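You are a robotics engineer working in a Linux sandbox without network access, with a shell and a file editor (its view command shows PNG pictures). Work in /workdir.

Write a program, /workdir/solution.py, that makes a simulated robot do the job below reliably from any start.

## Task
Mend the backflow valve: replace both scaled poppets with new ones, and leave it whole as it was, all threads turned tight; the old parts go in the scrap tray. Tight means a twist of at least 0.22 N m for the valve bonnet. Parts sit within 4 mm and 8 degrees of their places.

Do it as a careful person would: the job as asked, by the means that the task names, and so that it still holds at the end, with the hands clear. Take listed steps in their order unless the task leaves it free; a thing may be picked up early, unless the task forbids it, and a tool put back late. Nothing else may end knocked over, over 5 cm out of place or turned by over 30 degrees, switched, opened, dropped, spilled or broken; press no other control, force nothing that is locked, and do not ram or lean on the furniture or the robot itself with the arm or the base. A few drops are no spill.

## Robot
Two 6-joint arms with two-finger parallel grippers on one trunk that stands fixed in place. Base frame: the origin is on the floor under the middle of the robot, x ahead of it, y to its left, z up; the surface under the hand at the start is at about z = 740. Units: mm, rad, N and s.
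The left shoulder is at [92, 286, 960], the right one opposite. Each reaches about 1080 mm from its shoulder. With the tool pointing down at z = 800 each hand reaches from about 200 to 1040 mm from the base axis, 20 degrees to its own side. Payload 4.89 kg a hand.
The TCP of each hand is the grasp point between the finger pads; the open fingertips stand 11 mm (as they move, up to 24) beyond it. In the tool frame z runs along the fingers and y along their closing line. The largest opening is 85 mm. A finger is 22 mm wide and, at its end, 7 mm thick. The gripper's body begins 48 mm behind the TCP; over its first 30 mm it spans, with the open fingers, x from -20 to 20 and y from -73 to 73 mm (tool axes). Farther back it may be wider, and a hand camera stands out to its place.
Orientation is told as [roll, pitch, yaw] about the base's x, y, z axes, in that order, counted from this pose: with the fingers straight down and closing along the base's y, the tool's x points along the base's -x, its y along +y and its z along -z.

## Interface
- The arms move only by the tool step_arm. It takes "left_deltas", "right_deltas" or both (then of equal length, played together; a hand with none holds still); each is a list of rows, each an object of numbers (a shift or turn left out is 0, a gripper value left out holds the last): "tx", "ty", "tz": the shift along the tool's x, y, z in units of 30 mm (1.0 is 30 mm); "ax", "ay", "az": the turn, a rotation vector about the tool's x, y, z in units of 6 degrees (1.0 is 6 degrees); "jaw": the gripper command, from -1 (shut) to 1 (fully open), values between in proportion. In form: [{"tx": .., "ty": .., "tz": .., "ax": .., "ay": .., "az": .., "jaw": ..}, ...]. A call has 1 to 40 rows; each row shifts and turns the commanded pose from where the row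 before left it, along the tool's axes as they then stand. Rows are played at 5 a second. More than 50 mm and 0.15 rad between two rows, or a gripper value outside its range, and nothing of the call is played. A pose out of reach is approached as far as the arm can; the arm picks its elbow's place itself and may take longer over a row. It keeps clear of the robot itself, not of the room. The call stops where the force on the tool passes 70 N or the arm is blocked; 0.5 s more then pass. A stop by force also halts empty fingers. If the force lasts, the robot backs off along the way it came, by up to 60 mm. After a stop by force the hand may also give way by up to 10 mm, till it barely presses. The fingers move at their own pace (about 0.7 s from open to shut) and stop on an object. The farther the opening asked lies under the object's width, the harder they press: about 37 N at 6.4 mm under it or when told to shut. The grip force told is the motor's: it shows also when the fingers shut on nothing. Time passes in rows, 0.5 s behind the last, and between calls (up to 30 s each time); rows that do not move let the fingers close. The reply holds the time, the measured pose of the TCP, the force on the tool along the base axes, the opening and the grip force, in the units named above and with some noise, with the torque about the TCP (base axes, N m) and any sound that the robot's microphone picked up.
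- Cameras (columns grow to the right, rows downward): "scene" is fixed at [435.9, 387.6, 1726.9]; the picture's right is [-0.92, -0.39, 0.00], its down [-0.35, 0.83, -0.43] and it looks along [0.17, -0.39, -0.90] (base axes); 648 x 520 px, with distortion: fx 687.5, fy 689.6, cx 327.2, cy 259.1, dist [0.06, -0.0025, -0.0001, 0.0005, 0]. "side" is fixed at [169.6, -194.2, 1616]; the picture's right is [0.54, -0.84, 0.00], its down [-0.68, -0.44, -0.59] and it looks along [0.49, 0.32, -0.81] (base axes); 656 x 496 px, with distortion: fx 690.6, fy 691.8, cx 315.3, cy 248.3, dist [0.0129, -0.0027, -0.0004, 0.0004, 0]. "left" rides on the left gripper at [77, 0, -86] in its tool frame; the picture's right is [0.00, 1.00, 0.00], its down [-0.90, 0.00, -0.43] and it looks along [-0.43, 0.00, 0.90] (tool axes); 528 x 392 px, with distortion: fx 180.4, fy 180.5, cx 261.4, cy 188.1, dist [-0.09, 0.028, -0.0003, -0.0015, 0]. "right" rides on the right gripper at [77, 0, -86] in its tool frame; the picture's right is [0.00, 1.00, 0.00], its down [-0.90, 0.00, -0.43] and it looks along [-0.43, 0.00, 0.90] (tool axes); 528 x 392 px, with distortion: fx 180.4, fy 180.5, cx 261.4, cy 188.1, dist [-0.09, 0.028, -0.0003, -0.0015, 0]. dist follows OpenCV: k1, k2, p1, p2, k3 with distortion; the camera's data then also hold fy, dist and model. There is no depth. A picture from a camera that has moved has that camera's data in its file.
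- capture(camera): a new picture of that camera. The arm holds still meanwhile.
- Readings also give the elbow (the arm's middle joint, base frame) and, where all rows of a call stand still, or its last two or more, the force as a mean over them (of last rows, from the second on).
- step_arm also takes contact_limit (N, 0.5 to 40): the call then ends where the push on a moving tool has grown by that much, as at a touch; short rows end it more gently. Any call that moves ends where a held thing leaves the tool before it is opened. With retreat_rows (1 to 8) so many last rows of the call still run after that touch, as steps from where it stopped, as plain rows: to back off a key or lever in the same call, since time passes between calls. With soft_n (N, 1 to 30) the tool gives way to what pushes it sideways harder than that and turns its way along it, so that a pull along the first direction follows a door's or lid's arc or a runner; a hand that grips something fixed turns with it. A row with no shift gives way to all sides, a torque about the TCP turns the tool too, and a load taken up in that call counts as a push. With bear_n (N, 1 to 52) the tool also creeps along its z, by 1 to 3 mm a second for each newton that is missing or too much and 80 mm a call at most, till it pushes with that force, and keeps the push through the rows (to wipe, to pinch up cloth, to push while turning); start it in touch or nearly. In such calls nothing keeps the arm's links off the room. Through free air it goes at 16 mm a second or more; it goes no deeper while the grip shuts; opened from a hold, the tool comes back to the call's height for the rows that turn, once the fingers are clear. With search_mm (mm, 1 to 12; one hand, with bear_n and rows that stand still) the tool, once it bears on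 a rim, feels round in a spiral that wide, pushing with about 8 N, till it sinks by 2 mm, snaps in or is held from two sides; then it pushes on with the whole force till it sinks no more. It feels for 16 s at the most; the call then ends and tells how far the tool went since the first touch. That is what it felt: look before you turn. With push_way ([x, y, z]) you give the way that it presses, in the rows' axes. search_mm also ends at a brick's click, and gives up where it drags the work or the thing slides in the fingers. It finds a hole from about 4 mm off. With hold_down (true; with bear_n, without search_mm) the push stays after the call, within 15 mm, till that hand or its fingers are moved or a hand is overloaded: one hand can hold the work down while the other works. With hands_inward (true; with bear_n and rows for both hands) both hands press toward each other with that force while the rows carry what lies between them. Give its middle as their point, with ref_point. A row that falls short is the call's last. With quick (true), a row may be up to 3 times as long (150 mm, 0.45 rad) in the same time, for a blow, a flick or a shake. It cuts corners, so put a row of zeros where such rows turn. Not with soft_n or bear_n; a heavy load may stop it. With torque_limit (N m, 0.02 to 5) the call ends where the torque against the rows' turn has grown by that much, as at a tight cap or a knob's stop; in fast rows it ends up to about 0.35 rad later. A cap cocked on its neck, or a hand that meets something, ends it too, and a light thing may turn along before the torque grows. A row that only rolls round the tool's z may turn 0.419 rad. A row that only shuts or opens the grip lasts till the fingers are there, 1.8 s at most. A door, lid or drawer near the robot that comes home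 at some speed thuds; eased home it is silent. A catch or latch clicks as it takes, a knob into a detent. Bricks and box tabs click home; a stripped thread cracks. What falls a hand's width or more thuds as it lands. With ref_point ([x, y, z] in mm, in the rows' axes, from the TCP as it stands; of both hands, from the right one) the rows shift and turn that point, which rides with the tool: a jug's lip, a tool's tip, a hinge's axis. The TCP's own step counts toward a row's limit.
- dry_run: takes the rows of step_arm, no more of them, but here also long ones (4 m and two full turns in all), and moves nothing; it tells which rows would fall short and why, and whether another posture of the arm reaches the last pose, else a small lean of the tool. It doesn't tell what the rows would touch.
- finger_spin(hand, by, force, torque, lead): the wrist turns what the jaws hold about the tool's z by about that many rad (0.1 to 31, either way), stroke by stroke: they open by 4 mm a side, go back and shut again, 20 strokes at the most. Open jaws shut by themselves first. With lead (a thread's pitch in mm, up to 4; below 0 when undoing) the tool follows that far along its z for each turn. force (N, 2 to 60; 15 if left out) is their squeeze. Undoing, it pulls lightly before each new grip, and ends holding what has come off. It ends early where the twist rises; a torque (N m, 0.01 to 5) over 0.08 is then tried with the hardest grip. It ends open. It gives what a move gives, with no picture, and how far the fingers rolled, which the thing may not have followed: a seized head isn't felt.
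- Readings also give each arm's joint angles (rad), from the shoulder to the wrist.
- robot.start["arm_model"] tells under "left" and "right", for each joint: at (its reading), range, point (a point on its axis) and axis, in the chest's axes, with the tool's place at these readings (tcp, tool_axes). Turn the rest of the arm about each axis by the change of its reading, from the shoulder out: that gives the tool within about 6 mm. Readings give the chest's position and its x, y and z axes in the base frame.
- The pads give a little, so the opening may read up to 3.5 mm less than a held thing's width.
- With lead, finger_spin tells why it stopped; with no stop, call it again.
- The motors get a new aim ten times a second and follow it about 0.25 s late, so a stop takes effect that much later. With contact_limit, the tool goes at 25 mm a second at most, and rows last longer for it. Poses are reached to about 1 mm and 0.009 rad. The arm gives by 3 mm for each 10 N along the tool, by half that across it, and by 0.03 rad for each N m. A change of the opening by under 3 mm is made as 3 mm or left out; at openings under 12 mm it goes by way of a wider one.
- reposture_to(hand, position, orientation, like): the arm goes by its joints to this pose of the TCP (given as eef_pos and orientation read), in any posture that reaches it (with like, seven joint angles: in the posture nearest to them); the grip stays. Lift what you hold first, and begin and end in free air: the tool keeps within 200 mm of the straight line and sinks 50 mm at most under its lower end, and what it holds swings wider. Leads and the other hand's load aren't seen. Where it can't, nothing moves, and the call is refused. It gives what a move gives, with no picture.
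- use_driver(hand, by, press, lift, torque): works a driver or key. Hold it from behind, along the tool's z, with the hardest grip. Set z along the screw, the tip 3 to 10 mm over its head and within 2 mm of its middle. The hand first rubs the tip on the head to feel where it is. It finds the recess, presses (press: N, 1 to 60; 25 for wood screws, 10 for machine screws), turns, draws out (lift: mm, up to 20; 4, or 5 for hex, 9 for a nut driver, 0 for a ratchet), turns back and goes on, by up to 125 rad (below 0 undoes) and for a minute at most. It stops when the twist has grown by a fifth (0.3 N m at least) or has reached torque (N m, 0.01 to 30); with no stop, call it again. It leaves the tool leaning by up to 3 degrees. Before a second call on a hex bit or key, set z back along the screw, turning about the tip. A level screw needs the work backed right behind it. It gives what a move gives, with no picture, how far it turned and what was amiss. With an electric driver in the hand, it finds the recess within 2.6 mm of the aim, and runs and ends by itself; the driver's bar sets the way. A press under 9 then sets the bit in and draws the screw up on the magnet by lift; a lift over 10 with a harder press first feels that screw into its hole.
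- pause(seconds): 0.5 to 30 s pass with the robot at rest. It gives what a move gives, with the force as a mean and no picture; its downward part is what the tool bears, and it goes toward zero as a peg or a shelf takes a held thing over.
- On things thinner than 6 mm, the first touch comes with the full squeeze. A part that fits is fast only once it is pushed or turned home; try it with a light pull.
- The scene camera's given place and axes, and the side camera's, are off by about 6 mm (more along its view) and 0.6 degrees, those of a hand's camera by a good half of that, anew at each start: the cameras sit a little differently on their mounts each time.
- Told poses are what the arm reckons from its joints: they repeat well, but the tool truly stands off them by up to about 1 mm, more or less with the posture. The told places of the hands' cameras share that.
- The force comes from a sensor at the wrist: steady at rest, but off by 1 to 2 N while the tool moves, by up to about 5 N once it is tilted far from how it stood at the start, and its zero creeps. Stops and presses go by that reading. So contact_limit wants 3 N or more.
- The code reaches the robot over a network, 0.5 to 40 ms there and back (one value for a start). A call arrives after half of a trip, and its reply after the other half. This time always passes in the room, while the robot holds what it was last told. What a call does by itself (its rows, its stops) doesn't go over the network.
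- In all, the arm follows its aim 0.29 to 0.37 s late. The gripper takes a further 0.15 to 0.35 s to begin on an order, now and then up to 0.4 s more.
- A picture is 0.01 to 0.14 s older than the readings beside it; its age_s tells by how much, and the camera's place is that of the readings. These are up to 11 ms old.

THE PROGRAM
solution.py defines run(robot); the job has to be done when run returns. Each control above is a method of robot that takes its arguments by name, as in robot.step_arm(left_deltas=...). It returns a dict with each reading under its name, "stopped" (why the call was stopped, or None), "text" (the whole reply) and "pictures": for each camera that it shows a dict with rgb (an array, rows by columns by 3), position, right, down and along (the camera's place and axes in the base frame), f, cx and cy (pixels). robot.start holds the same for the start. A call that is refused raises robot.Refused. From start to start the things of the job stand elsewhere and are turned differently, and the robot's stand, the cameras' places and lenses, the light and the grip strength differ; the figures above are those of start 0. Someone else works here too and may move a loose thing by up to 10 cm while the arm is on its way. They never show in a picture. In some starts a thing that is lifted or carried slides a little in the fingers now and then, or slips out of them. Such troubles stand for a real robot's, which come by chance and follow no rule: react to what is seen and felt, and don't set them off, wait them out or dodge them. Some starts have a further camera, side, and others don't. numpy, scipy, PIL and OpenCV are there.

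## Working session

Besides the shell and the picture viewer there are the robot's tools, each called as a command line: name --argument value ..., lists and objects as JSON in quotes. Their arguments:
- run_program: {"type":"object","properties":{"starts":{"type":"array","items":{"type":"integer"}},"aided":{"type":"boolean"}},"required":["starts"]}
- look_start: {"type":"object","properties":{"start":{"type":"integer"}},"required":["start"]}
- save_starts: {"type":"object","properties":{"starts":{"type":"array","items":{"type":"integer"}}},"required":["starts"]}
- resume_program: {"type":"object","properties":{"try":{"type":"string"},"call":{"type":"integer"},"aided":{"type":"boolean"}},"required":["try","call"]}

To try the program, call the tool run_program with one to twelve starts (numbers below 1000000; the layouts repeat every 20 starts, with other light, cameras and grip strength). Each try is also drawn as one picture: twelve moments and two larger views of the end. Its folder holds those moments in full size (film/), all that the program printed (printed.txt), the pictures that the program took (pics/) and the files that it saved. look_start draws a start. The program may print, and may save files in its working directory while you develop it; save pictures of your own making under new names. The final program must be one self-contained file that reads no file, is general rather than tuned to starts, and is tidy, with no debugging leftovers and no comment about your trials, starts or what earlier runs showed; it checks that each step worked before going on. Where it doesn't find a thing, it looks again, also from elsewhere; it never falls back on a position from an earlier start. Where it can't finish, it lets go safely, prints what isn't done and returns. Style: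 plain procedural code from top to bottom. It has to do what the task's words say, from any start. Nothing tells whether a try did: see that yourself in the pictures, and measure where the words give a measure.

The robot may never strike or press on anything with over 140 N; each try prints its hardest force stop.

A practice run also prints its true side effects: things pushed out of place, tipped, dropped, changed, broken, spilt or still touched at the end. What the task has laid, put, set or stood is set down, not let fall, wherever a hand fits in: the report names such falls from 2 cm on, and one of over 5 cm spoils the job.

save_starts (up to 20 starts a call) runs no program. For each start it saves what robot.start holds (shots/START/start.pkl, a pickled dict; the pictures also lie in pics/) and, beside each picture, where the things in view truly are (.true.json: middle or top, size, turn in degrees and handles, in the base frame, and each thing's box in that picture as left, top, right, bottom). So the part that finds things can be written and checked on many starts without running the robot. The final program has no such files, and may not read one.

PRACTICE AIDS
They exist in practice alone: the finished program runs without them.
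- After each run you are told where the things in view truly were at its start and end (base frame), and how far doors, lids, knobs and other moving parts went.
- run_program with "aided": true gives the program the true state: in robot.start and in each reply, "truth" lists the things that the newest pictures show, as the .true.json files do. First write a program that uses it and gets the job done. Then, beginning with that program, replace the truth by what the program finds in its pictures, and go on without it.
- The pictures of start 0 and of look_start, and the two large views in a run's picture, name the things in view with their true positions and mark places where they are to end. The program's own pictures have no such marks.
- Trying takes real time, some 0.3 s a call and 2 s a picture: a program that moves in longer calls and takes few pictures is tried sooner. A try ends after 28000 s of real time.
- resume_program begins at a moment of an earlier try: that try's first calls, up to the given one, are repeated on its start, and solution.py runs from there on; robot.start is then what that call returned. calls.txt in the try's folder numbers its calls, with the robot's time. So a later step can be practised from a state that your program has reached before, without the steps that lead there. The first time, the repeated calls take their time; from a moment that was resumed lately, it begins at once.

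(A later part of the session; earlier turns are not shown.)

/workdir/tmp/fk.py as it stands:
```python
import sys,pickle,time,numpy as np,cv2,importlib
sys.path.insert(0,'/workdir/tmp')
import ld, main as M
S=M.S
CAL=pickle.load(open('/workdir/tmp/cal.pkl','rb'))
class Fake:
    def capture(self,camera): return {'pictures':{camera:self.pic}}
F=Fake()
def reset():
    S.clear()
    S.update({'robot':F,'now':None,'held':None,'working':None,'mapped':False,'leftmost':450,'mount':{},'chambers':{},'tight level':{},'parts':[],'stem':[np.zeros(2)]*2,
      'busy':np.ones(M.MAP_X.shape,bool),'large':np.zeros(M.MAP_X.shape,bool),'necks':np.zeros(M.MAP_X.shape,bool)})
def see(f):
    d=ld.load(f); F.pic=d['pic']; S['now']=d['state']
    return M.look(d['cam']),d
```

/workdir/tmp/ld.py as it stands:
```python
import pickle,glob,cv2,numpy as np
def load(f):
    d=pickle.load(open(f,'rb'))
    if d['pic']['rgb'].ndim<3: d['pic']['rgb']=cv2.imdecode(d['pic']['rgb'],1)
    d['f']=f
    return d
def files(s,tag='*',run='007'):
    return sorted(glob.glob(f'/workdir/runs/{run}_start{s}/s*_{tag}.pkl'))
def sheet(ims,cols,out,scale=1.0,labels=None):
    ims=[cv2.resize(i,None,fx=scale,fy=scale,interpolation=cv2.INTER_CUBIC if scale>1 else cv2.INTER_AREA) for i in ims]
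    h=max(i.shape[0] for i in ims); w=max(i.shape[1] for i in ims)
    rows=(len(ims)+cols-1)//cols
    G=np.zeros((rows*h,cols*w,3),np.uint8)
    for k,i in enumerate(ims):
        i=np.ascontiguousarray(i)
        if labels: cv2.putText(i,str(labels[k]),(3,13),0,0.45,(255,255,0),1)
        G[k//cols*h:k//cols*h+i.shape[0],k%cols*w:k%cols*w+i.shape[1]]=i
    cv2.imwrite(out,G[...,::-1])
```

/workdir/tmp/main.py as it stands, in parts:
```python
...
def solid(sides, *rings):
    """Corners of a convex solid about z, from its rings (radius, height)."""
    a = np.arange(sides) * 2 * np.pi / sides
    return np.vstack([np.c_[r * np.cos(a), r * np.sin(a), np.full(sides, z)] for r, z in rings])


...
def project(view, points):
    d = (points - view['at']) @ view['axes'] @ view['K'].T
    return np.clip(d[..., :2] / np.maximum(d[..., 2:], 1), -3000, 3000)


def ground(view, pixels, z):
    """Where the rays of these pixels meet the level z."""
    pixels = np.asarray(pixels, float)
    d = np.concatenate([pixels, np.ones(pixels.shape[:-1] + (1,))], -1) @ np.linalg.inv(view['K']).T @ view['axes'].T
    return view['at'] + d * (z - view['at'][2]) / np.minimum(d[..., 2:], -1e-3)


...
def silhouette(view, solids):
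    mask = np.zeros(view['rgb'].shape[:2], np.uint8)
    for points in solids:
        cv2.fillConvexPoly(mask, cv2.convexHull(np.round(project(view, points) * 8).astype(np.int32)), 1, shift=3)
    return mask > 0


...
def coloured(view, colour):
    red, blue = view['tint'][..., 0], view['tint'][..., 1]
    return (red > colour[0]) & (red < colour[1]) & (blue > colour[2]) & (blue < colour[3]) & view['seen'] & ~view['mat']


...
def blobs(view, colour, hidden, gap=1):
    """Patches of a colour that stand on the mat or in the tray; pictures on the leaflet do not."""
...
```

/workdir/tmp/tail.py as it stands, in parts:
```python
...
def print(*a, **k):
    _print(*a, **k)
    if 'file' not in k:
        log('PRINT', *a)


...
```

```bash
cd /workdir/runs; for s in 19 148; do echo == $s; grep -E "^   |PIC.*measure" 013_start$s/log.txt | sed 's/np.float64//g; s/array//g' | cut -c1-140 | tail -n 28; done; for s in 14 17 18 143; do echo == $s; grep -E "^   CAP|^   fit|PRINT|CHAMBERS|MOUNT" 013_start$s/log.txt | sed 's/np.float64//g; s/array//g' | grep -B1 -E "CAP|PRINT|CHAMBERS|MOUNT" | grep -v "^--" | paste -sd' ' | sed 's/   fit \[[^]]*\] \[[^]]*\]/\nfit/g' | cut -c1-210 | head -24; done
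```

```text
== 19
   SURVEY [705.6 -68.4] [744.2 232.7] 422.0
   marks 262
   marks 251
   MOUNT right [-0.6  1.1 -1.7 -1.9 -0.7 -1.5]
#25 PIC 9 right measure_chambers
#28 PIC 10 right measure_chambers>see_cap
#30 PIC 11 right measure_chambers>see_cap
   fit [ 694.1 -114.3  803.4] [-0.7  0.   0. ] 0.76
   shows 1.0
   CAP (([ 694.1, -114.3,  803.4]), (-0.7), 'truth-d [0.9 0.3] z 831.0 tilt 0 yaw -90.0')
#34 PIC 12 right measure_chambers>see_cap
#36 PIC 13 right measure_chambers>see_cap
   fit [695.1 -36.4 802.2] [-0.2  0.   0. ] 0.8
   shows 1.0
   CAP (([695.1, -36.4, 802.2]), (-0.2), 'truth-d [-0.1  0.4] z 831.0 tilt 0 yaw -90.0')
   CHAMBERS right [([ 695.1, -114.4]), ([695.3, -36.2])] [(803.3740439195734), (802.2482262181209)] ['truth-d [-0.1  0.4] z 831.0 tilt 0 yaw
   marks 365
   marks 361
   MOUNT left [ 1.   0.4  0.4  0.2 -0.  -1.3]
#58 PIC 20 left measure_chambers
#60 PIC 21 left measure_chambers
#62 PIC 22 left measure_chambers
== 148
   SURVEY [583.1 -74. ] [629.2 220.3] 410.0
   marks 141
   marks 114
   MOUNT right [-3.8  0.8  4.6 -1.1  1.   0.9]
#25 PIC 9 right measure_chambers
#27 PIC 10 right measure_chambers
#29 PIC 11 right measure_chambers
== 14
   MOUNT right [ 0.1  2.4 -7.7  2.  -1.9 -0.7] 
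fit 0.9    CAP (([ 696.8, -114. ,  800.1]), (0.9), 'truth-d [-1.8 -0. ] z 831.0 tilt 0 yaw -90.0') 
fit 0.81    CAP (([694.5, -35.3, 804. ]), (-0.1), 'truth-d [ 0.5 -0.7] z 831.0 tilt 0 yaw -90.0')    CHAMBERS right [([ 695.8, -113.5]), ([695.8, -35.3])] [(800.0972585999687), (804.0274748036384)] ['truth-d [-
fit 0.68    CAP (([ 695.5, -113.8,  800.8]), (0.4), 'truth-d [-0.5 -0.2] z 831.0 tilt 0 yaw -90.0') 
fit 0.73    CAP (([694.2, -35.3, 803.5]), (0.3), 'truth-d [ 0.8 -0.7] z 831.0 tilt 0 yaw -90.0')    CHAMBERS left [([ 694.9, -113.6]), ([695.6, -35.5])] [(800.8054084143588), (803.5400994570356)] ['truth-d [ 0.
fit 0.75    CAP (([ 694.8, -113.6,  802.2]), (0.1), 'truth-d [ 0.2 -0.4] z 831.0 tilt 0 yaw -90.0') 
fit 0.74    CAP (([694.7, -35.5, 802.4]), (-0.2), 'truth-d [ 0.3 -0.5] z 831.0 tilt 0 yaw -90.0') 
fit 0.77    CAP (([ 694.3, -113.4,  809.1]), (-0.4), 'truth-d [ 0.7 -0.6] z 837.0 tilt 0 yaw -150.0') PRINT the bonnet does not sit true on its neck 
fit 0.8    CAP (([ 694.5, -113.5,  808.7]), (-0.4), 'truth-d [ 0.5 -0.5] z 837.0 tilt 0 yaw -150.0') 
fit 0.62    CAP (([ 697.1, -113.5,  805.5]), (42.3), 'truth-d [-2.1 -0.5] z 837.0 tilt 0 yaw 72.0') 
fit 0.67    CAP (([ 697.3, -113.1,  798.4]), (-22.1), 'truth-d [-2.3 -0.9] z 831.0 tilt 0 yaw 69.0') PRINT bonnet 1 is tight at 0.57 N m 
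fit 0.78    CAP (([694.7, -35.3, 808.4]), (-0.2), 'truth-d [ 0.3 -0.7] z 837.0 tilt 0 yaw -150.0') 
fit 0.76    CAP (([694.6, -35.4, 802.4]), (-1.2), 'truth-d [ 0.4 -0.6] z 831.0 tilt 0 yaw -151.0') PRINT bonnet 2 is tight at 0.50 N m PRINT the valve is mended PRINT clock 687.2 cpu 13 pics 93
== 17
   MOUNT right [ 1.7  0.5  1.7 -1.3 -1.8 -0.7] 
fit 0.83    CAP (([ 645. , -113.6,  802.8]), (-0.5), 'truth-d [-0.  -0.4] z 831.0 tilt 0 yaw -90.0') 
fit 0.84    CAP (([644.7, -35.4, 803.5]), (0.2), 'truth-d [ 0.3 -0.6] z 831.0 tilt 0 yaw -90.0')    CHAMBERS right [([ 645.5, -113.6]), ([645.7, -35.4])] [(802.8414978198917), (803.5229319875111)] ['truth-d [-0
fit 0.75    CAP (([ 646.5, -114.5,  799.2]), (0.1), 'truth-d [-1.5  0.5] z 831.0 tilt 0 yaw -90.0') 
fit 0.81    CAP (([643.9, -36.5, 803.3]), (-0.3), 'truth-d [1.1 0.5] z 831.0 tilt 0 yaw -90.0')    CHAMBERS left [([ 645.1, -114.4]), ([644.9, -36.4])] [(799.2482889681156), (803.2711292095654)] ['truth-d [-0.1
fit 0.73    CAP (([ 644.5, -114.3,  802.7]), (0.5), 'truth-d [0.5 0.3] z 831.0 tilt 0 yaw -90.0') 
fit 0.75    CAP (([644.5, -36.2, 802.5]), (0.3), 'truth-d [0.5 0.2] z 831.0 tilt 0 yaw -90.0') 
fit 0.75 PRINT the bonnet slipped out of the fingers 
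fit 0.75    CAP (([ 644.2, -114.6,  808.9]), (-0.0), 'truth-d [0.8 0.6] z 837.0 tilt 0 yaw -30.0') PRINT the bonnet does not sit true on its neck 
fit 0.78    CAP (([ 644.6, -114.5,  808.9]), (0.2), 'truth-d [0.4 0.5] z 837.0 tilt 0 yaw -30.0') 
fit 0.82    CAP (([ 644.4, -114.3,  808.8]), (-0.2), 'truth-d [0.6 0.3] z 837.0 tilt 0 yaw 150.0') PRINT the bonnet does not sit true on its neck 
fit 0.78    CAP (([ 644.4, -114.4,  808.6]), (-0.1), 'truth-d [0.6 0.4] z 837.0 tilt 0 yaw 150.0') 
fit 0.8    CAP (([ 644.1, -114.4,  809. ]), (-4.1), 'truth-d [0.9 0.4] z 837.0 tilt 0 yaw -35.0') PRINT the bonnet does not sit true on its neck 
fit 0.76    CAP (([ 644.4, -114.4,  809.3]), (-4.6), 'truth-d [0.6 0.4] z 837.0 tilt 0 yaw -35.0') PRINT the arm was stopped: stopped in row 1 (left hand): the held thing left the tool; the commanded pose is no
fit 0.79    CAP (([ 644.3, -114.5,  809.2]), (-3.4), 'truth-d [0.7 0.5] z 837.0 tilt 0 yaw -34.0') 
fit 0.78    CAP (([ 644.1, -114.2,  808.7]), (-20.6), 'truth-d [0.9 0.2] z 837.0 tilt 0 yaw -170.0') PRINT the bonnet does not sit true on its neck 
fit 0.68    CAP (([ 646.1, -114.6,  805.5]), (-19.0), 'truth-d [-1.1  0.6] z 837.0 tilt 0 yaw -170.0') 
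fit 0.79    CAP (([ 644.3, -114.3,  808.9]), (10.4), 'truth-d [0.7 0.3] z 837.0 tilt 0 yaw -19.0') PRINT the bonnet does not sit true on its neck 
fit 0.73    CAP (([ 646.4, -114.5,  804.9]), (10.5), 'truth-d [-1.4  0.5] z 837.0 tilt 0 yaw -19.0') 
fit 0.77    CAP (([ 644.3, -114.7,  808.8]), (-1.1), 'truth-d [0.7 0.7] z 837.0 tilt 0 yaw 149.0') PRINT the bonnet does not sit true on its neck PRINT stopped: the bonnet of chamber 1 could not be handled PRIN
== 18
   MOUNT right [-1.7 -2.9 -3.5 -1.6 -1.4  0.6] 
fit 0.86    CAP (([647.1, -64.2, 798.8]), (0.1), 'truth-d [-2.1  0.2] z 831.0 tilt 0 yaw -90.0') 
fit 0.87    CAP (([645.3,  14.2, 801.7]), (-0.0), 'truth-d [-0.3 -0.2] z 831.0 tilt 0 yaw -90.0')    CHAMBERS right [([645.1, -63.8]), ([645.2,  14.2])] [(798.7694080172791), (801.6638118055739)] ['truth-d [-0.
fit 0.71    CAP (([647.6, -64.5, 799.3]), (-0.4), 'truth-d [-2.6  0.5] z 831.0 tilt 0 yaw -90.0') 
fit 0.68    CAP (([647.5,  13.8, 799. ]), (-0.1), 'truth-d [-2.5  0.2] z 831.0 tilt 0 yaw -90.0')    CHAMBERS left [([646.2, -64.2]), ([646. ,  13.7])] [(799.2838062801258), (799.0037036165687)] ['truth-d [-1.2
fit 0.76    CAP (([647.4, -64.7, 799.3]), (0.0), 'truth-d [-2.4  0.7] z 831.0 tilt 0 yaw -90.0') 
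fit 0.68    CAP (([647.4,  13.6, 799.3]), (0.1), 'truth-d [-2.4  0.4] z 831.0 tilt 0 yaw -90.0') 
fit 0.76 PRINT the new poppet did not go home 
fit 0.73    CAP (([647.4, -64.7, 805.5]), (-0.1), 'truth-d [-2.4  0.7] z 837.0 tilt 0 yaw -150.0') 
fit 0.74    CAP (([647.4, -64.3, 799.1]), (-1.5), 'truth-d [-2.4  0.3] z 831.0 tilt 0 yaw -152.0') PRINT bonnet 1 is tight at 0.52 N m 
fit 0.62    CAP (([647.6,  13.6, 804.7]), (-0.1), 'truth-d [-2.6  0.4] z 837.0 tilt 0 yaw -150.0') 
fit 0.57    CAP None PRINT the bonnet did not turn home 
fit 0.56    CAP None PRINT the bonnet is not on its neck PRINT the bonnet is not on the table 
fit 0.64    CAP (([647.7,  13.6, 798.6]), (-1.5), 'truth-d [-2.7  0.4] z 831.0 tilt 0 yaw -152.0') 
fit 0.79    CAP (([644.8,  13.9, 809.4]), (-0.1), 'truth-d [0.2 0.1] z 837.0 tilt 0 yaw -150.0') PRINT the bonnet does not sit true on its neck 
fit 0.8    CAP (([644.5,  13.9, 810. ]), (0.1), 'truth-d [0.5 0.1] z 837.0 tilt 0 yaw -150.0') PRINT the bonnet did not come down on its neck 
fit 0.75    CAP (([644.6,  13.8, 809.9]), (-0.2), 'truth-d [0.4 0.2] z 837.0 tilt 0 yaw 30.0') PRINT the bonnet does not sit true on its neck 
fit 0.77    CAP (([644.5,  13.8, 810.2]), (-0.2), 'truth-d [0.5 0.2] z 837.0 tilt 0 yaw 30.0') 
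fit 0.63    CAP (([647.3,  13.3, 805.6]), (34.9), 'truth-d [-2.3  0.7] z 837.0 tilt 0 yaw -177.0') 
fit 0.7    CAP (([647.6,  13.4, 799.5]), (-28.8), 'truth-d [-2.6  0.6] z 831.0 tilt 0 yaw -180.0') PRINT bonnet 2 is tight at 0.56 N m PRINT the valve is mended PRINT clock 1039.0 cpu 18 pics 133
== 143
   MOUNT right [ 3.  -2.7 -4.5 -1.3 -0.7  3.1] 
fit 0.83    CAP (([695.1, -63.7, 801.8]), (0.3), 'truth-d [-0.1 -0.3] z 831.0 tilt 0 yaw -90.0') 
fit 0.94    CAP (([694.8,  14.3, 801.9]), (0.3), 'truth-d [ 0.2 -0.3] z 831.0 tilt 0 yaw -90.0')    CHAMBERS right [([695. , -63.7]), ([694.8,  14.3])] [(801.8244048318875), (801.9484718858637)] ['truth-d [-0. 
fit 0.71    CAP (([696.8, -64. , 798.7]), (-0.1), 'truth-d [-1.8  0. ] z 831.0 tilt 0 yaw -90.0') 
fit 0.75    CAP (([694.6,  13.9, 802.2]), (0.2), 'truth-d [0.4 0.1] z 831.0 tilt 0 yaw -90.0')    CHAMBERS left [([695.1, -63.9]), ([695.1,  14.1])] [(798.7472684909529), (802.21117214804)] ['truth-d [-0.1 -0.1
fit 0.73    CAP (([694.9, -64.2, 801.6]), (0.3), 'truth-d [0.1 0.2] z 831.0 tilt 0 yaw -90.0') 
fit 0.76    CAP (([695. ,  13.9, 801.1]), (0.4), 'truth-d [-0.   0.1] z 831.0 tilt 0 yaw -90.0') PRINT the spring slipped out of the fingers 
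fit 0.14 PRINT the retainer is no longer where it was 
fit 0.79    CAP (([695.1, -64.2, 807.5]), (0.3), 'truth-d [-0.1  0.2] z 837.0 tilt 0 yaw -150.0') PRINT the bonnet does not sit true on its neck 
fit 0.71    CAP (([696.8, -63.8, 804.6]), (0.6), 'truth-d [-1.8 -0.2] z 837.0 tilt 0 yaw -150.0') 
fit 0.78    CAP (([695.4, -64.2, 806.9]), (0.2), 'truth-d [-0.4  0.2] z 837.0 tilt 0 yaw 30.0') PRINT the bonnet does not sit true on its neck 
fit 0.77    CAP (([696.9, -63.9, 804.5]), (0.6), 'truth-d [-1.9 -0.1] z 837.0 tilt 0 yaw 30.0') 
fit 0.71    CAP (([694.9, -64.1, 807.9]), (-22.3), 'truth-d [0.1 0.1] z 837.0 tilt 0 yaw -172.0') PRINT the bonnet does not sit true on its neck 
fit 0.74    CAP (([695. , -63.9, 807.6]), (37.4), 'truth-d [ 0.  -0.1] z 837.0 tilt 0 yaw -172.0') 
fit 0.78    CAP (([695.1, -64. , 807.5]), (11.9), 'truth-d [-0.1 -0. ] z 837.0 tilt 0 yaw -18.0') PRINT the bonnet does not sit true on its neck 
fit 0.71    CAP (([697. , -63.9, 804.5]), (12.4), 'truth-d [-2.  -0.1] z 837.0 tilt 0 yaw -18.0') 
fit 0.76    CAP (([695.1, -64. , 807.3]), (1.7), 'truth-d [-0.1  0. ] z 837.0 tilt 0 yaw 152.0') PRINT the bonnet does not sit true on its neck 
fit 0.83    CAP (([697. , -63.9, 804.3]), (2.0), 'truth-d [-2.  -0.1] z 837.0 tilt 0 yaw 152.0') 
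fit 0.76    CAP (([695.1, -64.1, 807.6]), (-16.3), 'truth-d [-0.1  0.1] z 837.0 tilt 0 yaw -47.0') PRINT the bonnet does not sit true on its neck 
fit 0.71    CAP (([694.9, -64.1, 808.1]), (-15.9), 'truth-d [0.1 0.1] z 837.0 tilt 0 yaw -47.0') 
fit 0.74    CAP (([695. , -64.1, 807.7]), (15.5), 'truth-d [0.  0.1] z 837.0 tilt 0 yaw 106.0') PRINT the bonnet does not sit true on its neck 
fit 0.68    CAP (([696.8, -64. , 804.8]), (15.9), 'truth-d [-1.8 -0. ] z 837.0 tilt 0 yaw 106.0') 
fit 0.78    CAP (([695.3, -64.2, 807.6]), (-0.3), 'truth-d [-0.3  0.2] z 837.0 tilt 0 yaw -90.0') PRINT the bonnet does not sit true on its neck PRINT stopped: the bonnet of chamber 1 could not be handled PRINT
```

```bash
cd /workdir/runs; f(){ grep -B$3 -A$4 -m1 "$2" 013_start$1/log.txt | sed 's/np.float64//g; s/array//g; s/, /,/g; s/stopped in row/st/; s/(left hand)//' | cut -c1-230; echo; }; f 17 "PRINT the arm was stopped" 14 2; f 17 "PRINT the bonnet slipped" 6 8;  f 143 "PRINT the spring slipped" 7 6; f 18 "PRINT the new poppet did not" 22 0
```

```text
#461 unscrew l 684.9 p [643.6,-114.2,860.1] o [0.004,-0.005,2.426] j 2.997 F [-1.4,1.0,0.2] T 0.08 w 44.8 | st 2 : touch; .. the row's line,as far along as the tool got
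#462 unscrew l 686.6 p [643.6,-114.2,860.1] o [0.004,-0.005,2.428] j 2.997 F [-2.9,-1.0,-2.8] T -0.2 w 44.8 | 
#463 unscrew>wind_back l 688.7 p [644.1,-114.3,861.3] o [0.002,-0.002,2.429] j 3.0 F [0.0,0.1,-0.2] T 0.02 w 56.4 | 
#464 unscrew>wind_back l 691.9 p [644.1,-114.5,861.2] o [-0.002,0.0,-2.806] j -2.236 F [-1.0,0.1,-0.2] T 0.0 w 56.4 | 
#465 unscrew>wind_back l 693.9 p [644.2,-114.8,861.4] o [0.0,0.002,-2.805] j -2.234 F [1.8,-2.7,0.3] T 0.0 w 44.8 | 
#466 unscrew l 697.6 p [639.8,-110.9,861.0] o [0.004,-0.025,2.422] j 2.991 F [-13.1,8.8,0.5] T -0.47 w 44.4 | 
#467 unscrew l 698.8 p [639.6,-110.8,860.9] o [0.0,-0.005,2.428] j 2.998 F [-0.2,0.3,0.1] T 0.07 w 44.4 | st 2 : touch; .. the row's line,as far along as the tool got
#468 unscrew l 699.6 p [639.7,-110.8,860.9] o [0.0,-0.005,2.426] j 2.997 F [0.1,0.4,0.1] T 0.03 w 44.4 | 
#469 unscrew>wind_back l 700.8 p [639.7,-110.9,860.9] o [0.0,-0.009,2.426] j 2.997 F [-0.1,0.1,0.4] T 0.01 w 56.0 | 
#470 unscrew>wind_back l 704.0 p [639.7,-111.2,861.1] o [-0.012,-0.009,-2.815] j -2.244 F [-0.7,0.1,0.3] T 0.0 w 56.0 | 
#471 unscrew>wind_back l 706.0 p [641.2,-115.6,862.6] o [0.0,-0.007,-2.813] j -2.241 F [6.0,-13.7,1.5] T -0.1 w 44.4 | 
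#472 unscrew l 709.3 p [626.6,-143.3,863.1] o [0.003,0.024,1.112] j 1.717 F [-11.2,-15.6,-0.2] T 0.04 w 0.0 | stops so far: 1,the hardest at 109 N / st 12 : the force on the tool passed its limit at 109 N (the readings are from af
#473 unscrew l 710.5 p [626.9,-143.5,867.0] o [0.004,0.007,1.11] j 1.721 F [-0.5,-1.0,-0.1] T -0.01 w 0.0 | stops so far: 1,the hardest at 109 N / st 2 : touch; .. the row's line,as far along as the tool got
#474 unscrew l 711.2 p [626.9,-143.5,862.9] o [0.004,0.007,1.11] j 1.721 F [-0.4,-0.3,0.0] T 0.02 w 0.0 | stops so far: 1,the hardest at 109 N / st 1 : the held thing left the tool; the commanded pose is now the measured one
PRINT the arm was stopped: st 1 : the held thing left the tool; the commanded pose is now the measured one
#475 unscrew>see_cap>travel l 712.7 p [626.7,-143.2,928.1] o [0.0,0.0,1.11] j 1.724 F [-0.4,-0.2,-0.7] T -0.01 w 0.0 | stops so far: 1,the hardest at 109 N
#476 unscrew>see_cap>travel l 713.9 p [626.6,-143.1,927.9] o [0.0,-0.002,0.0] j 0.614 F [-0.6,-0.2,-0.3] T 0.0 w 0.0 | stops so far: 1,the hardest at 109 N

#356 PIC 79 left take_from_table
   fit [496.9 -32.1 740. ] [-0.3  0.   0. ] 0.75
#357 take_from_table>grasp l 514.2 p [496.8,-32.9,789.6] o [0.004,0.0,1.044] j 1.634 F [-1.9,0.5,1.4] T 0.02 w 38.8 | 
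   GRASP bonnet 0 38.8 [ 0.   0.  33.3]
#358 screw_on>travel l 515.6 p [496.5,-32.7,916.9] o [0.0,-0.002,1.044] j 1.634 F [-0.6,0.3,-0.3] T -0.01 w 5.2 | st 5 : the held thing left the tool; the commanded pose is now the measured one
#359 screw_on>travel>lose l 519.1 p [496.4,-32.7,916.9] o [0.0,-0.002,1.044] j 1.634 F [-0.4,0.2,-0.1] T 0.0 w 0.0 | 
PRINT the bonnet slipped out of the fingers
#360 take_from_table>locate>travel l 520.3 p [496.6,-32.7,928.4] o [-0.002,-0.002,1.044] j 1.634 F [-0.2,-0.4,-0.4] T -0.02 w 0.0 | 
#361 take_from_table>locate>travel l 521.7 p [496.6,-32.7,928.5] o [-0.002,-0.004,0.0] j 0.588 F [0.3,0.9,-0.5] T -0.01 w 0.0 | 
#362 take_from_table>locate>travel l 522.6 p [496.6,-32.7,928.5] o [-0.002,-0.004,-0.002] j 0.588 F [-0.1,0.4,-0.5] T -0.01 w 0.0 | 
#363 PIC 80 left take_from_table>locate
   SIGHT bonnet 0 (([497.3,-33.9,740. ]),([0.5,0. ,0. ]),'truth-d [ 0.7 -0.1] z 769.0 tilt 0 yaw -90.0')
#364 take_from_table l 524.1 p [496.7,-32.7,927.4] o [-0.002,-0.003,-1.037] j -0.45 F [0.0,0.6,0.0] T 0.02 w 0.0 | 
#365 take_from_table l 525.5 p [497.2,-33.8,842.9] o [-0.003,0.005,-1.037] j -0.449 F [-0.2,0.2,0.4] T 0.03 w 56.4 | 
#366 PIC 81 left take_from_table

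   GRASP spring 1 20.4 [ 0.1  0.  28.4]
#205 put_on_table>travel l 292.8 p [694.9,14.5,927.6] o [-0.002,0.0,-0.002] j 0.387 F [0.1,-0.4,-0.3] T -0.01 w 20.4 | 
#206 put_on_table>travel l 295.0 p [525.8,202.0,928.4] o [-0.002,0.0,-0.002] j 0.173 F [0.7,-0.4,0.3] T 0.01 w 20.4 | 
#207 PIC 43 left put_on_table
   shows 1.0
#208 put_on_table l 296.3 p [495.4,202.0,928.0] o [-0.002,0.0,-0.002] j 0.183 F [0.8,-0.4,0.3] T 0.0 w 0.0 | heard: thud / st 3 : the held thing left the tool; the commanded pose is now the measured one
#209 put_on_table>lose l 299.8 p [495.5,201.8,927.7] o [-0.002,0.0,-0.002] j 0.183 F [0.5,-0.4,0.4] T 0.01 w 0.0 | 
PRINT the spring slipped out of the fingers
#210 take_from_table>locate>travel l 300.6 p [495.5,201.8,927.7] o [-0.002,0.0,-0.002] j 0.183 F [0.6,-0.2,0.5] T 0.0 w 0.0 | 
#211 PIC 44 left take_from_table>locate
   SIGHT spring 1 (([491.7,201.9,740. ]),([0.,0.,0.]),'truth-d [2.3 0.1] z 760.0 tilt 0 yaw -33.0')
#212 take_from_table l 302.5 p [491.2,201.7,824.8] o [-0.002,0.0,-0.002] j 0.185 F [0.4,-0.8,0.8] T 0.02 w 40.0 | 
#213 PIC 45 left take_from_table
   fit [495.2 202.5 740. ] [0. 0. 0.] 0.77

#273 put_in_valve>travel r 404.4 p [666.3,-195.6,928.1] o [0.0,0.0,-0.005] j 0.152 F [0.2,0.1,0.4] T -0.02 w 11.6 | 
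#274 put_in_valve>travel r 406.5 p [644.5,14.7,927.8] o [0.0,0.0,0.002] j 0.454 F [0.1,0.0,0.7] T 0.0 w 11.6 | 
#275 put_in_valve>travel r 407.8 p [644.5,14.3,886.3] o [0.0,0.0,0.002] j 0.452 F [0.2,0.2,1.1] T 0.01 w 11.6 | 
#276 put_in_valve r 408.9 p [644.6,14.5,885.0] o [0.0,0.0,0.002] j 0.452 F [-0.1,0.0,1.6] T 0.0 w 11.6 | st 3 (right hand): touch; .. the row's line,as far along as the tool got
#277 put_in_valve r 420.0 p [643.5,14.9,859.9] o [-0.012,0.016,-0.03] j 0.485 F [0.2,-0.1,1.3] T 0.01 w 11.6 | the right tool went since the first touch: [-1.1,0.7,-25.3] / st 3 (right hand): it sank and bears again,or is held fro
#278 put_in_valve r 420.9 p [643.6,14.8,860.8] o [-0.012,0.016,-0.03] j 0.485 F [-0.2,-0.4,0.6] T 0.0 w 11.6 | 
#279 put_in_valve r 422.0 p [643.4,14.6,859.6] o [-0.009,0.014,-0.023] j 0.478 F [-0.2,-1.4,0.9] T 0.0 w 11.6 | st 3 (right hand): touch; .. the row's line,as far along as the tool got
#280 put_in_valve r 439.3 p [642.4,16.2,858.9] o [-0.012,0.011,0.024] j 0.436 F [0.9,-4.0,6.1] T 0.05 w 11.9 | the right tool went since the first touch: [-0.7,1.6,-1.0]
#281 put_in_valve r 440.1 p [642.3,16.3,859.0] o [-0.012,0.005,0.007] j 0.454 F [0.6,-3.5,3.9] T 0.03 w 11.9 | 
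#282 put_in_valve r 441.1 p [642.6,17.1,858.7] o [-0.019,0.003,0.009] j 0.456 F [1.5,-2.6,2.0] T 0.02 w 11.9 | st 2 (right hand): touch; .. the row's line,as far along as the tool got
#283 put_in_valve r 442.6 p [642.4,18.7,927.8] o [-0.007,0.007,0.0] j 0.463 F [0.5,0.3,0.6] T -0.01 w 11.9 | 
#284 put_in_valve>put_on_table>travel r 444.5 p [534.1,-72.8,929.2] o [-0.007,0.007,0.0] j 0.405 F [0.9,0.6,0.2] T -0.01 w 11.9 | 
#285 PIC 58 right put_in_valve>put_on_table
   shows 1.0
#286 put_in_valve>put_on_table r 445.9 p [503.7,-73.0,929.2] o [-0.007,0.007,0.0] j 0.426 F [0.3,0.0,1.0] T -0.01 w 11.9 | 
#287 put_in_valve>put_on_table r 447.6 p [503.2,-73.3,828.8] o [0.002,0.002,0.0] j 0.422 F [-0.1,0.4,0.7] T 0.01 w 11.9 | 
#288 put_in_valve>put_on_table r 449.3 p [503.5,-73.5,815.0] o [0.002,0.002,0.0] j 0.422 F [0.2,0.0,1.1] T 0.01 w 11.9 | st 6 (right hand): touch; .. the row's line,as far along as the tool got
#289 put_in_valve>put_on_table>release r 450.5 p [502.7,-73.0,814.9] o [0.002,0.002,0.0] j 0.424 F [0.5,-0.1,0.7] T 0.01 w 35.6 | 
#290 put_in_valve>put_on_table r 451.8 p [503.2,-73.4,860.2] o [0.002,0.002,0.0] j 0.422 F [-0.3,0.0,0.3] T -0.02 w 35.6 | 
#291 put_in_valve>put_on_table r 453.3 p [503.4,-72.5,927.8] o [0.002,0.003,0.0] j 0.424 F [0.1,0.4,-0.1] T -0.02 w 35.6 | 
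#292 PIC 59 right put_in_valve>put_on_table
   SIGHT new poppet 1 (([505.7,-74. ,740. ]),([0.,0.,0.]),'truth-d [ 0.3 -0. ] z 774.0 tilt 0 yaw -162.0')
PRINT the new poppet did not go home
```

```bash
cd /workdir/tmp; cat > u7.py <<'E'
from fk import *
ims=[]
for s in (19,148):
  for f in ld.files(s,'measure_chambers','013')[-3:]:
    reset(); d=ld.load(f); S['mount']=d['mount']
    v,d=see(f)
    im=v['rgb'].astype(np.uint8).copy(); im[~v['seen']]//=2
    for b in M.blobs(v,M.BRASS,np.zeros_like(v['seen']),gap=7):
        cv2.drawContours(im,cv2.findContours(b.astype(np.uint8),0,1)[0],-1,(0,0,255),1)
        pts=M.ground(v,np.argwhere(b)[:,::-1],785)[:,:2]; print(s,np.ptp(pts,axis=0).round())
    ims.append(im[:290])
ld.sheet(ims,3,'c.png',1.0)
E
python u7.py
```

```text
19 [49. 91.]
19 [49. 85.]
19 [12.  7.]
19 [49. 92.]
```

View /workdir/tmp/c.png

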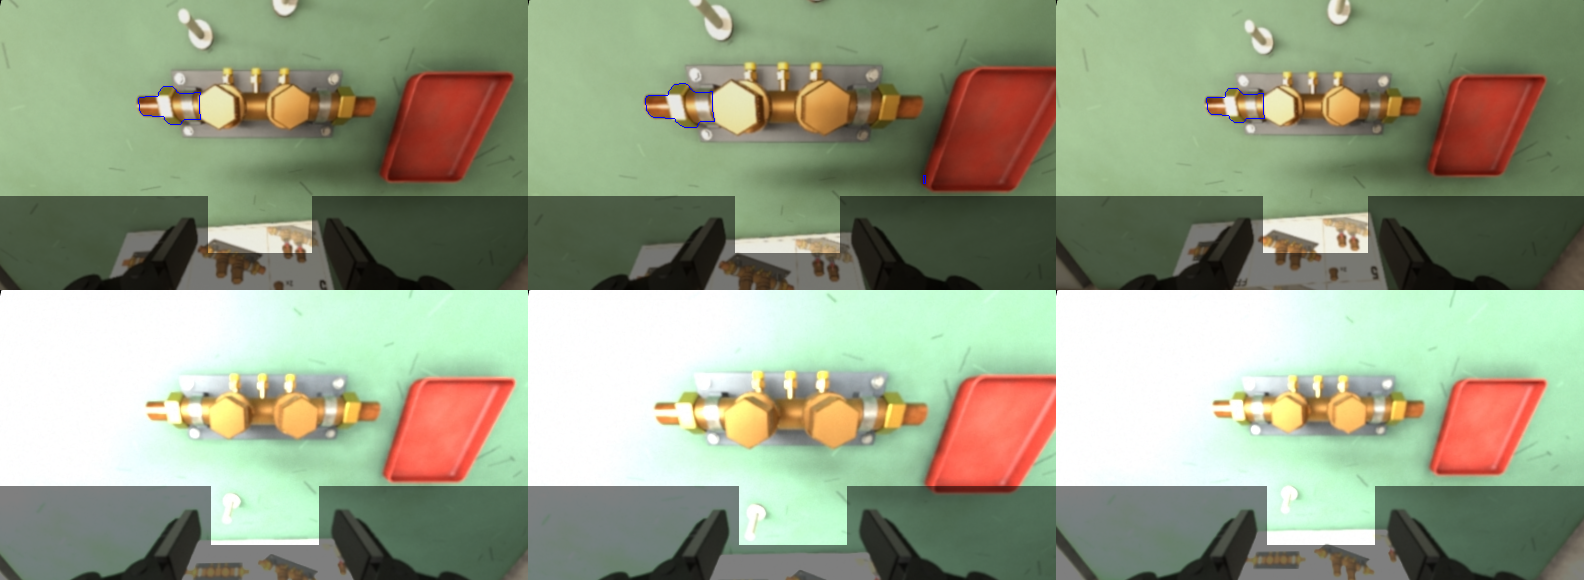

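```bash
cd /workdir/runs; grep -B40 -m1 "^#461" 013_start17/log.txt | tail -n 22 | sed 's/np.float64//g; s/array//g; s/, /,/g; s/stopped in row/st/; s/(left hand)//' | cut -c1-170; echo; grep -E "unscrew" 013_start16/log.txt | grep -v PIC | sed -n 4,32p | sed 's/, /,/g; s/stopped in row/st/; s/(left hand)//' | cut -c1-150
```

```text
#447 screw_on>see_cap>travel l 664.5 p [694.2,-114.1,901.5] o [0.0,-0.002,0.002] j 0.539 F [-0.2,0.0,0.4] T 0.02 w 56.4 | 
#448 PIC 91 left screw_on>see_cap
#449 screw_on>see_cap l 666.0 p [645.1,-114.9,902.0] o [0.0,-0.002,0.002] j 0.572 F [0.0,0.5,-0.3] T 0.01 w 56.4 | 
#450 PIC 92 left screw_on>see_cap
   fit [ 644.1 -114.4  809. ] [-4.1  0.   0. ] 0.8
   shows 1.0
   CAP (([ 644.1,-114.4, 809. ]),(-4.1),'truth-d [0.9 0.4] z 837.0 tilt 0 yaw -35.0')
PRINT the bonnet does not sit true on its neck
#451 unscrew>see_cap>travel l 667.6 p [644.7,-114.6,928.1] o [0.0,-0.002,0.002] j 0.572 F [-0.3,0.0,0.0] T 0.01 w 56.4 | 
#452 unscrew>see_cap>travel l 669.0 p [695.7,-114.2,928.7] o [0.0,-0.002,0.002] j 0.538 F [-1.4,0.0,-0.2] T 0.01 w 56.4 | 
#453 unscrew>see_cap>travel l 670.2 p [695.4,-114.0,901.8] o [0.0,-0.002,0.002] j 0.538 F [-0.7,0.1,0.3] T 0.04 w 56.4 | 
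#454 PIC 93 left unscrew>see_cap
#455 unscrew>see_cap l 671.7 p [645.3,-114.0,902.0] o [0.0,-0.002,0.002] j 0.571 F [0.0,0.1,0.4] T 0.0 w 56.4 | 
#456 PIC 94 left unscrew>see_cap
   fit [ 644.4 -114.4  809.3] [-4.6  0.   0. ] 0.76
   shows 1.0
   CAP (([ 644.4,-114.4, 809.3]),(-4.6),'truth-d [0.6 0.4] z 837.0 tilt 0 yaw -35.0')
#457 unscrew>grip_cap l 674.5 p [645.4,-114.5,901.7] o [-0.004,-0.002,3.056] j -2.655 F [-0.4,-0.3,0.3] T 0.01 w 56.4 | 
#458 unscrew>grip_cap l 677.3 p [643.7,-113.9,859.2] o [-0.003,-0.002,3.061] j -2.651 F [-0.5,0.2,1.0] T 0.04 w 56.4 | 
#459 unscrew l 679.3 p [643.7,-114.7,859.4] o [-0.002,0.0,3.059] j -2.651 F [-0.8,-3.7,0.9] T 0.03 w 39.2 | 
#460 unscrew l 683.8 p [643.6,-114.2,860.1] o [0.003,-0.003,2.414] j 2.985 F [-3.4,-0.8,-0.2] T -0.75 w 44.8 | 
#461 unscrew l 684.9 p [643.6,-114.2,860.1] o [0.004,-0.005,2.426] j 2.997 F [-1.4,1.0,0.2] T 0.08 w 44.8 | st 2 : touch; .. the row's line,as far along as the tool got

#80 unscrew>grip_cap l 91.2 p [745.3,-114.0,901.7] o [-0.004,0.0,-3.138] j -2.63 F [-0.1,0.4,0.1] T 0.01 w 56.4 | 
#81 unscrew>grip_cap l 94.5 p [745.2,-114.1,852.3] o [-0.003,-0.002,-3.136] j -2.628 F [0.0,-0.2,0.6] T 0.01 w 56.4 | 
#82 unscrew l 96.7 p [745.2,-113.9,852.5] o [-0.004,-0.002,-3.138] j -2.63 F [0.3,-0.2,0.8] T 0.0 w 39.1 | 
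#83 unscrew l 100.2 p [745.0,-113.7,854.2] o [-0.003,-0.001,2.491] j 2.998 F [-0.5,0.7,-0.6] T -0.04 w 38.8 | 
#84 unscrew l 101.4 p [745.0,-113.7,854.2] o [-0.003,-0.001,2.491] j 2.998 F [-1.5,1.0,-2.7] T -0.01 w 38.8 | st 2 : touch; .. the row's line,as far a
#85 unscrew l 102.3 p [745.0,-113.7,854.2] o [-0.003,-0.001,2.491] j 2.998 F [-0.7,0.7,-1.2] T 0.0 w 38.8 | 
#86 unscrew>wind_back l 103.6 p [745.0,-113.7,854.1] o [-0.003,-0.001,2.491] j 2.998 F [-0.5,0.5,-1.0] T 0.0 w 56.4 | 
#87 unscrew>wind_back l 106.9 p [745.5,-113.5,854.0] o [-0.002,0.0,-2.747] j -2.239 F [-0.3,0.2,-0.3] T 0.0 w 56.4 | 
#88 unscrew>wind_back l 108.4 p [745.5,-113.5,854.0] o [-0.003,0.0,-2.747] j -2.239 F [-0.3,0.2,-0.5] T 0.02 w 38.8 | 
#89 unscrew l 111.7 p [745.6,-113.8,855.7] o [-0.003,0.0,2.493] j 3.0 F [-0.9,0.1,-0.2] T -0.04 w 38.8 | 
#90 unscrew l 112.9 p [745.7,-113.8,855.7] o [-0.003,0.0,2.494] j 3.002 F [-1.6,1.0,-3.3] T -0.01 w 38.8 | st 2 : touch; .. the row's line,as far alon
#91 unscrew l 113.8 p [745.7,-113.8,855.7] o [-0.003,0.0,2.494] j 3.002 F [-0.9,0.7,-0.8] T 0.0 w 38.8 | 
#92 unscrew>wind_back l 115.1 p [745.6,-113.9,855.8] o [-0.003,0.0,2.494] j 3.002 F [-0.2,0.9,-0.2] T 0.0 w 56.4 | 
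#93 unscrew>wind_back l 118.4 p [745.9,-113.8,855.8] o [0.0,-0.002,-2.745] j -2.239 F [-0.5,0.2,-0.4] T 0.0 w 56.8 | 
#94 unscrew>wind_back l 120.3 p [745.7,-113.4,855.7] o [-0.004,-0.002,-2.747] j -2.239 F [-0.7,0.5,-0.1] T 0.01 w 38.8 | 
#95 unscrew l 123.6 p [745.5,-114.2,857.5] o [-0.004,0.0,2.492] j 3.0 F [-0.5,0.1,-0.2] T -0.05 w 38.8 | 
#96 unscrew l 124.8 p [745.5,-114.2,857.5] o [-0.004,-0.002,2.492] j 3.0 F [-1.3,0.8,-3.5] T 0.0 w 38.8 | st 2 : touch; .. the row's line,as far along
#97 unscrew l 125.7 p [745.5,-114.2,857.5] o [-0.004,-0.002,2.492] j 3.0 F [-0.5,0.3,-1.4] T -0.01 w 38.8 | 
#98 unscrew>wind_back l 127.0 p [745.5,-114.2,857.5] o [-0.002,0.0,2.492] j 3.0 F [-0.1,0.1,-0.5] T 0.01 w 56.4 | 
#99 unscrew>wind_back l 130.3 p [745.7,-114.2,857.5] o [0.002,-0.002,-2.742] j -2.236 F [-0.3,0.3,-0.4] T 0.01 w 56.4 | 
#100 unscrew>wind_back l 132.4 p [745.5,-113.8,857.6] o [0.0,-0.002,-2.744] j -2.238 F [-0.3,0.1,-0.1] T 0.0 w 38.8 | 
#101 unscrew l 135.7 p [745.7,-113.9,858.2] o [0.0,-0.002,2.496] j 3.004 F [0.0,0.3,-0.3] T -0.01 w 38.8 | 
#102 unscrew l 136.8 p [745.6,-113.9,866.1] o [0.0,-0.002,2.496] j 3.004 F [-0.1,0.2,-3.9] T -0.01 w 38.8 | 
#103 unscrew>grasp l 137.7 p [745.5,-113.9,866.6] o [0.0,-0.002,2.496] j 3.004 F [0.1,0.1,-4.0] T -0.01 w 38.8 | 
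#115 unscrew>see_cap>travel l 155.0 p [795.5,-34.7,927.7] o [-0.002,0.0,-0.003] j 0.394 F [-0.9,0.0,-0.7] T 0.02 w 56.4 | 
#116 unscrew>see_cap>travel l 156.3 p [795.4,-34.9,902.1] o [-0.002,-0.002,-0.003] j 0.394 F [0.3,0.1,0.1] T 0.03 w 56.4 | 
#118 unscrew>see_cap l 157.8 p [744.9,-35.5,902.1] o [-0.002,0.0,0.005] j 0.428 F [0.1,0.3,-0.3] T 0.0 w 56.8 | 
#120 unscrew>grip_cap l 160.6 p [745.2,-35.5,901.6] o [-0.003,-0.002,3.14] j -2.719 F [-0.1,-0.6,-0.5] T 0.01 w 56.8 | 
#121 unscrew>grip_cap l 163.9 p [745.3,-35.7,851.8] o [-0.004,-0.002,-3.14] j -2.716 F [-0.4,0.0,-0.3] T 0.03 w 56.4 | 
```

```bash
cd /workdir/runs; for s in 13 14 15 16 127; do grep -E "screw_on l" 013_start$s/log.txt | grep -B1 -A2 -E "torque" | sed 's/, /,/g; s/stopped in row/st/; s/(left hand)//; s/screw_on l//; s/o \[[^]]*\]//; s/the torque against.*//' | cut -c1-120 | grep -v "^--" | head -10; echo; done | head -44; grep -h "heard" 013_*/log.txt | sed 's/.*heard/heard/' | cut -c1-40 | sort | uniq -c
```

```text
#364  512.5 p [645.5,-63.7,855.0]  j -3.0 F [0.4,0.4,0.3] T 0.01 w 38.7 | 
#368  520.9 p [645.5,-64.2,854.5]  j -0.447 F [2.3,-2.3,-0.5] T -0.36 w 38.7 | st 9 : the torque grew by the amount aske
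#369  523.5 p [645.3,-63.9,854.4]  j -0.579 F [0.7,0.5,0.6] T -0.17 w 39.2 | st 7 : the torque grew by the amount asked;
#370  524.3 p [645.3,-63.9,854.4]  j -0.579 F [0.3,0.1,0.6] T 0.31 w 39.2 | 
#371  525.2 p [645.4,-63.9,854.4]  j -0.583 F [-0.1,0.5,0.8] T 0.08 w 39.2 | st 3 : the torque grew by the amount asked;
#372  526.0 p [645.4,-63.9,854.4]  j -0.583 F [-0.1,0.1,0.6] T 0.56 w 39.2 | 
#373  527.2 p [645.3,-63.9,854.4]  j -0.6 F [0.2,0.0,0.5] T 0.01 w 56.8 | 
#412  591.8 p [645.3,14.4,853.9]  j -3.005 F [0.0,0.4,0.0] T 0.06 w 38.7 | 
#416  599.7 p [647.0,11.9,852.9]  j -0.557 F [5.8,-6.4,0.9] T -0.38 w 38.7 | st 9 : the torque grew by the amount asked;
#417  602.2 p [646.7,12.1,852.9]  j -0.677 F [0.3,0.4,0.5] T -0.04 w 39.2 | st 6 : the torque grew by the amount asked; 

#396  582.5 p [695.2,-113.7,850.6]  j -2.998 F [-0.2,0.5,0.4] T 0.05 w 39.2 | 
#400  591.5 p [695.3,-113.9,850.4]  j -0.777 F [-0.5,1.0,0.1] T -0.4 w 39.2 | st 10 : the torque grew by the amount aske
#401  593.6 p [695.3,-113.7,850.4]  j -0.887 F [-0.7,0.4,0.3] T 0.01 w 39.2 | st 7 : the torque grew by the amount asked
#402  594.5 p [695.3,-113.7,850.4]  j -0.885 F [-1.0,0.2,0.3] T 0.57 w 39.2 | 
#403  595.7 p [695.3,-113.7,850.4]  j -0.902 F [-1.0,0.1,0.1] T -0.02 w 56.8 | 
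#442  661.8 p [694.8,-35.7,853.6]  j -2.995 F [-3.7,0.3,0.7] T 0.04 w 38.8 | 
#446  669.8 p [695.3,-35.8,853.1]  j -0.515 F [-1.1,0.0,-0.1] T -0.39 w 39.2 | st 9 : the torque grew by the amount aske
#447  672.0 p [695.2,-35.6,853.0]  j -0.627 F [-0.6,1.4,0.0] T -0.03 w 39.2 | st 7 : the torque grew by the amount asked
#448  672.8 p [695.2,-35.6,853.0]  j -0.627 F [-0.5,0.4,-0.1] T 0.5 w 39.2 | 
#449  674.1 p [695.2,-35.6,853.0]  j -0.644 F [-0.2,0.7,0.2] T -0.01 w 56.8 | 

#367  545.1 p [595.6,-114.0,849.6]  j -2.998 F [-0.4,-0.8,0.1] T 0.05 w 38.8 | 
#371  553.2 p [594.6,-113.5,849.3]  j -0.41 F [-0.3,0.4,-0.1] T -0.39 w 38.8 | st 9 : the torque grew by the amount aske
#372  555.3 p [594.6,-113.4,849.3]  j -0.482 F [0.1,0.7,0.3] T -0.14 w 39.1 | st 6 : the torque grew by the amount asked
#373  556.2 p [594.6,-113.4,849.3]  j -0.482 F [0.0,0.3,0.2] T 0.54 w 39.1 | 
#374  557.4 p [594.6,-113.4,849.3]  j -0.499 F [0.3,0.7,0.0] T -0.01 w 55.7 | 
#413  624.3 p [595.1,-35.9,851.2]  j -3.004 F [-0.2,0.1,0.4] T 0.05 w 38.8 | 
#417  633.2 p [595.0,-35.7,850.6]  j -0.476 F [-0.3,-0.4,0.5] T -0.39 w 38.8 | st 9 : the torque grew by the amount aske
#418  635.3 p [595.0,-35.8,850.6]  j -0.564 F [0.0,0.1,0.0] T -0.02 w 39.1 | st 5 : the torque grew by the amount asked;
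#419  636.2 p [595.0,-35.8,850.6]  j -0.565 F [-0.1,-0.2,0.0] T 0.54 w 39.1 | 
#420  637.4 p [595.0,-35.8,850.6]  j -0.583 F [-0.4,0.4,-0.2] T 0.0 w 56.8 | 

#366  550.2 p [745.4,-113.9,853.3]  j -2.998 F [-0.3,-1.0,0.6] T 0.07 w 38.8 | 
#370  559.2 p [745.2,-113.9,853.2]  j -0.48 F [1.3,-1.9,0.4] T -0.36 w 38.8 | st 9 : the torque grew by the amount asked
#371  561.4 p [745.1,-113.7,853.1]  j -0.578 F [-0.7,-1.0,0.0] T 0.03 w 39.1 | st 7 : the torque grew by the amount aske
#372  562.2 p [745.1,-113.7,853.1]  j -0.578 F [-0.7,-1.4,0.2] T 0.53 w 39.1 | 
#373  563.5 p [745.1,-113.7,853.1]  j -0.595 F [-0.3,-1.4,0.0] T 0.01 w 56.4 | 
#412  629.9 p [745.3,-35.6,853.6]  j -3.002 F [-0.8,-2.0,0.8] T 0.06 w 38.8 | 
#416  638.8 p [745.0,-35.9,853.1]  j -0.592 F [-0.6,-0.8,0.5] T -0.3 w 38.8 | st 9 : the torque grew by the amount asked
#417  641.0 p [745.0,-35.9,853.1]  j -0.648 F [-0.4,-1.5,0.2] T -0.01 w 39.1 | st 7 : the torque grew by the amount aske
#418  641.9 p [745.0,-35.9,853.1]  j -0.648 F [-0.7,-2.0,0.4] T 0.59 w 39.1 | 
#419  643.2 p [745.0,-35.9,853.1]  j -0.665 F [-1.3,-1.4,0.1] T 0.02 w 56.4 | 

      1 heard: thud / stopped in row 3 (left han
```

```bash
cd /workdir/tmp; cat > u8.py <<'E'
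from fk import *
import glob
rows=[]
for f in sorted(glob.glob('/workdir/runs/013_*/s*.pkl'))+sorted(glob.glob('/workdir/runs/007_*/s*_high_*.pkl'))[::2]:
    d=ld.load(f)
    if d['cam']=='scene' or not d['truth']: continue
    s=int(f.split('start')[1].split('/')[0])
    p=np.array(d['state'][d['cam']+'_eef_pos'])
    b=[t for t in d['truth'] if t['name']=='valve bonnet' and t['tilt']<5 and np.linalg.norm(np.array(t['centre'][:2])-p[:2])<120]
    if not b: continue
    reset(); S['mapped']=True; S['held']=d.get('held'); S['mount']=d['mount'] if 'mount' in d else {h:CAL[(s,h)][0] for h in M.SIDE}
    v,d=see(f)
    for t in b:
        c=np.array(t['centre'])+[0,0,29]
        disc=M.silhouette(v,[M.solid(24,(14,0))+c])
        if (disc&v['seen']).sum()<0.9*disc.sum() or disc.sum()<30: continue
        rows.append((M.coloured(v,M.BRASS)[disc].mean(),s,f.split('/')[-1],np.round(np.median(v['tint'][disc],0),2),np.median(v['rgb'][disc],0),np.round(c-p),v['rgb'],M.project(v,c).astype(int)))
rows.sort(key=lambda r:(r[0],-r[3][1]))
print(len(rows),sum(r[0]<0.8 for r in rows))
for r in rows[:8]: print(round(r[0],2),*r[1:6])
ld.sheet([np.pad(r[6].astype(np.uint8),((60,60),(60,60),(0,0)))[r[7][1]:r[7][1]+120,r[7][0]:r[7][0]+120] for r in rows[:8]],8,'c.png',1.6)
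E
python u8.py
```

```text
Traceback (most recent call last):
  File "/workdir/tmp/u8.py", line 8, in <module>
    p=np.array(d['state'][d['cam']+'_eef_pos'])
               ~~~~~~~~~~^^^^^^^^^^^^^^^^^^^^^
KeyError: 'side_eef_pos'
```

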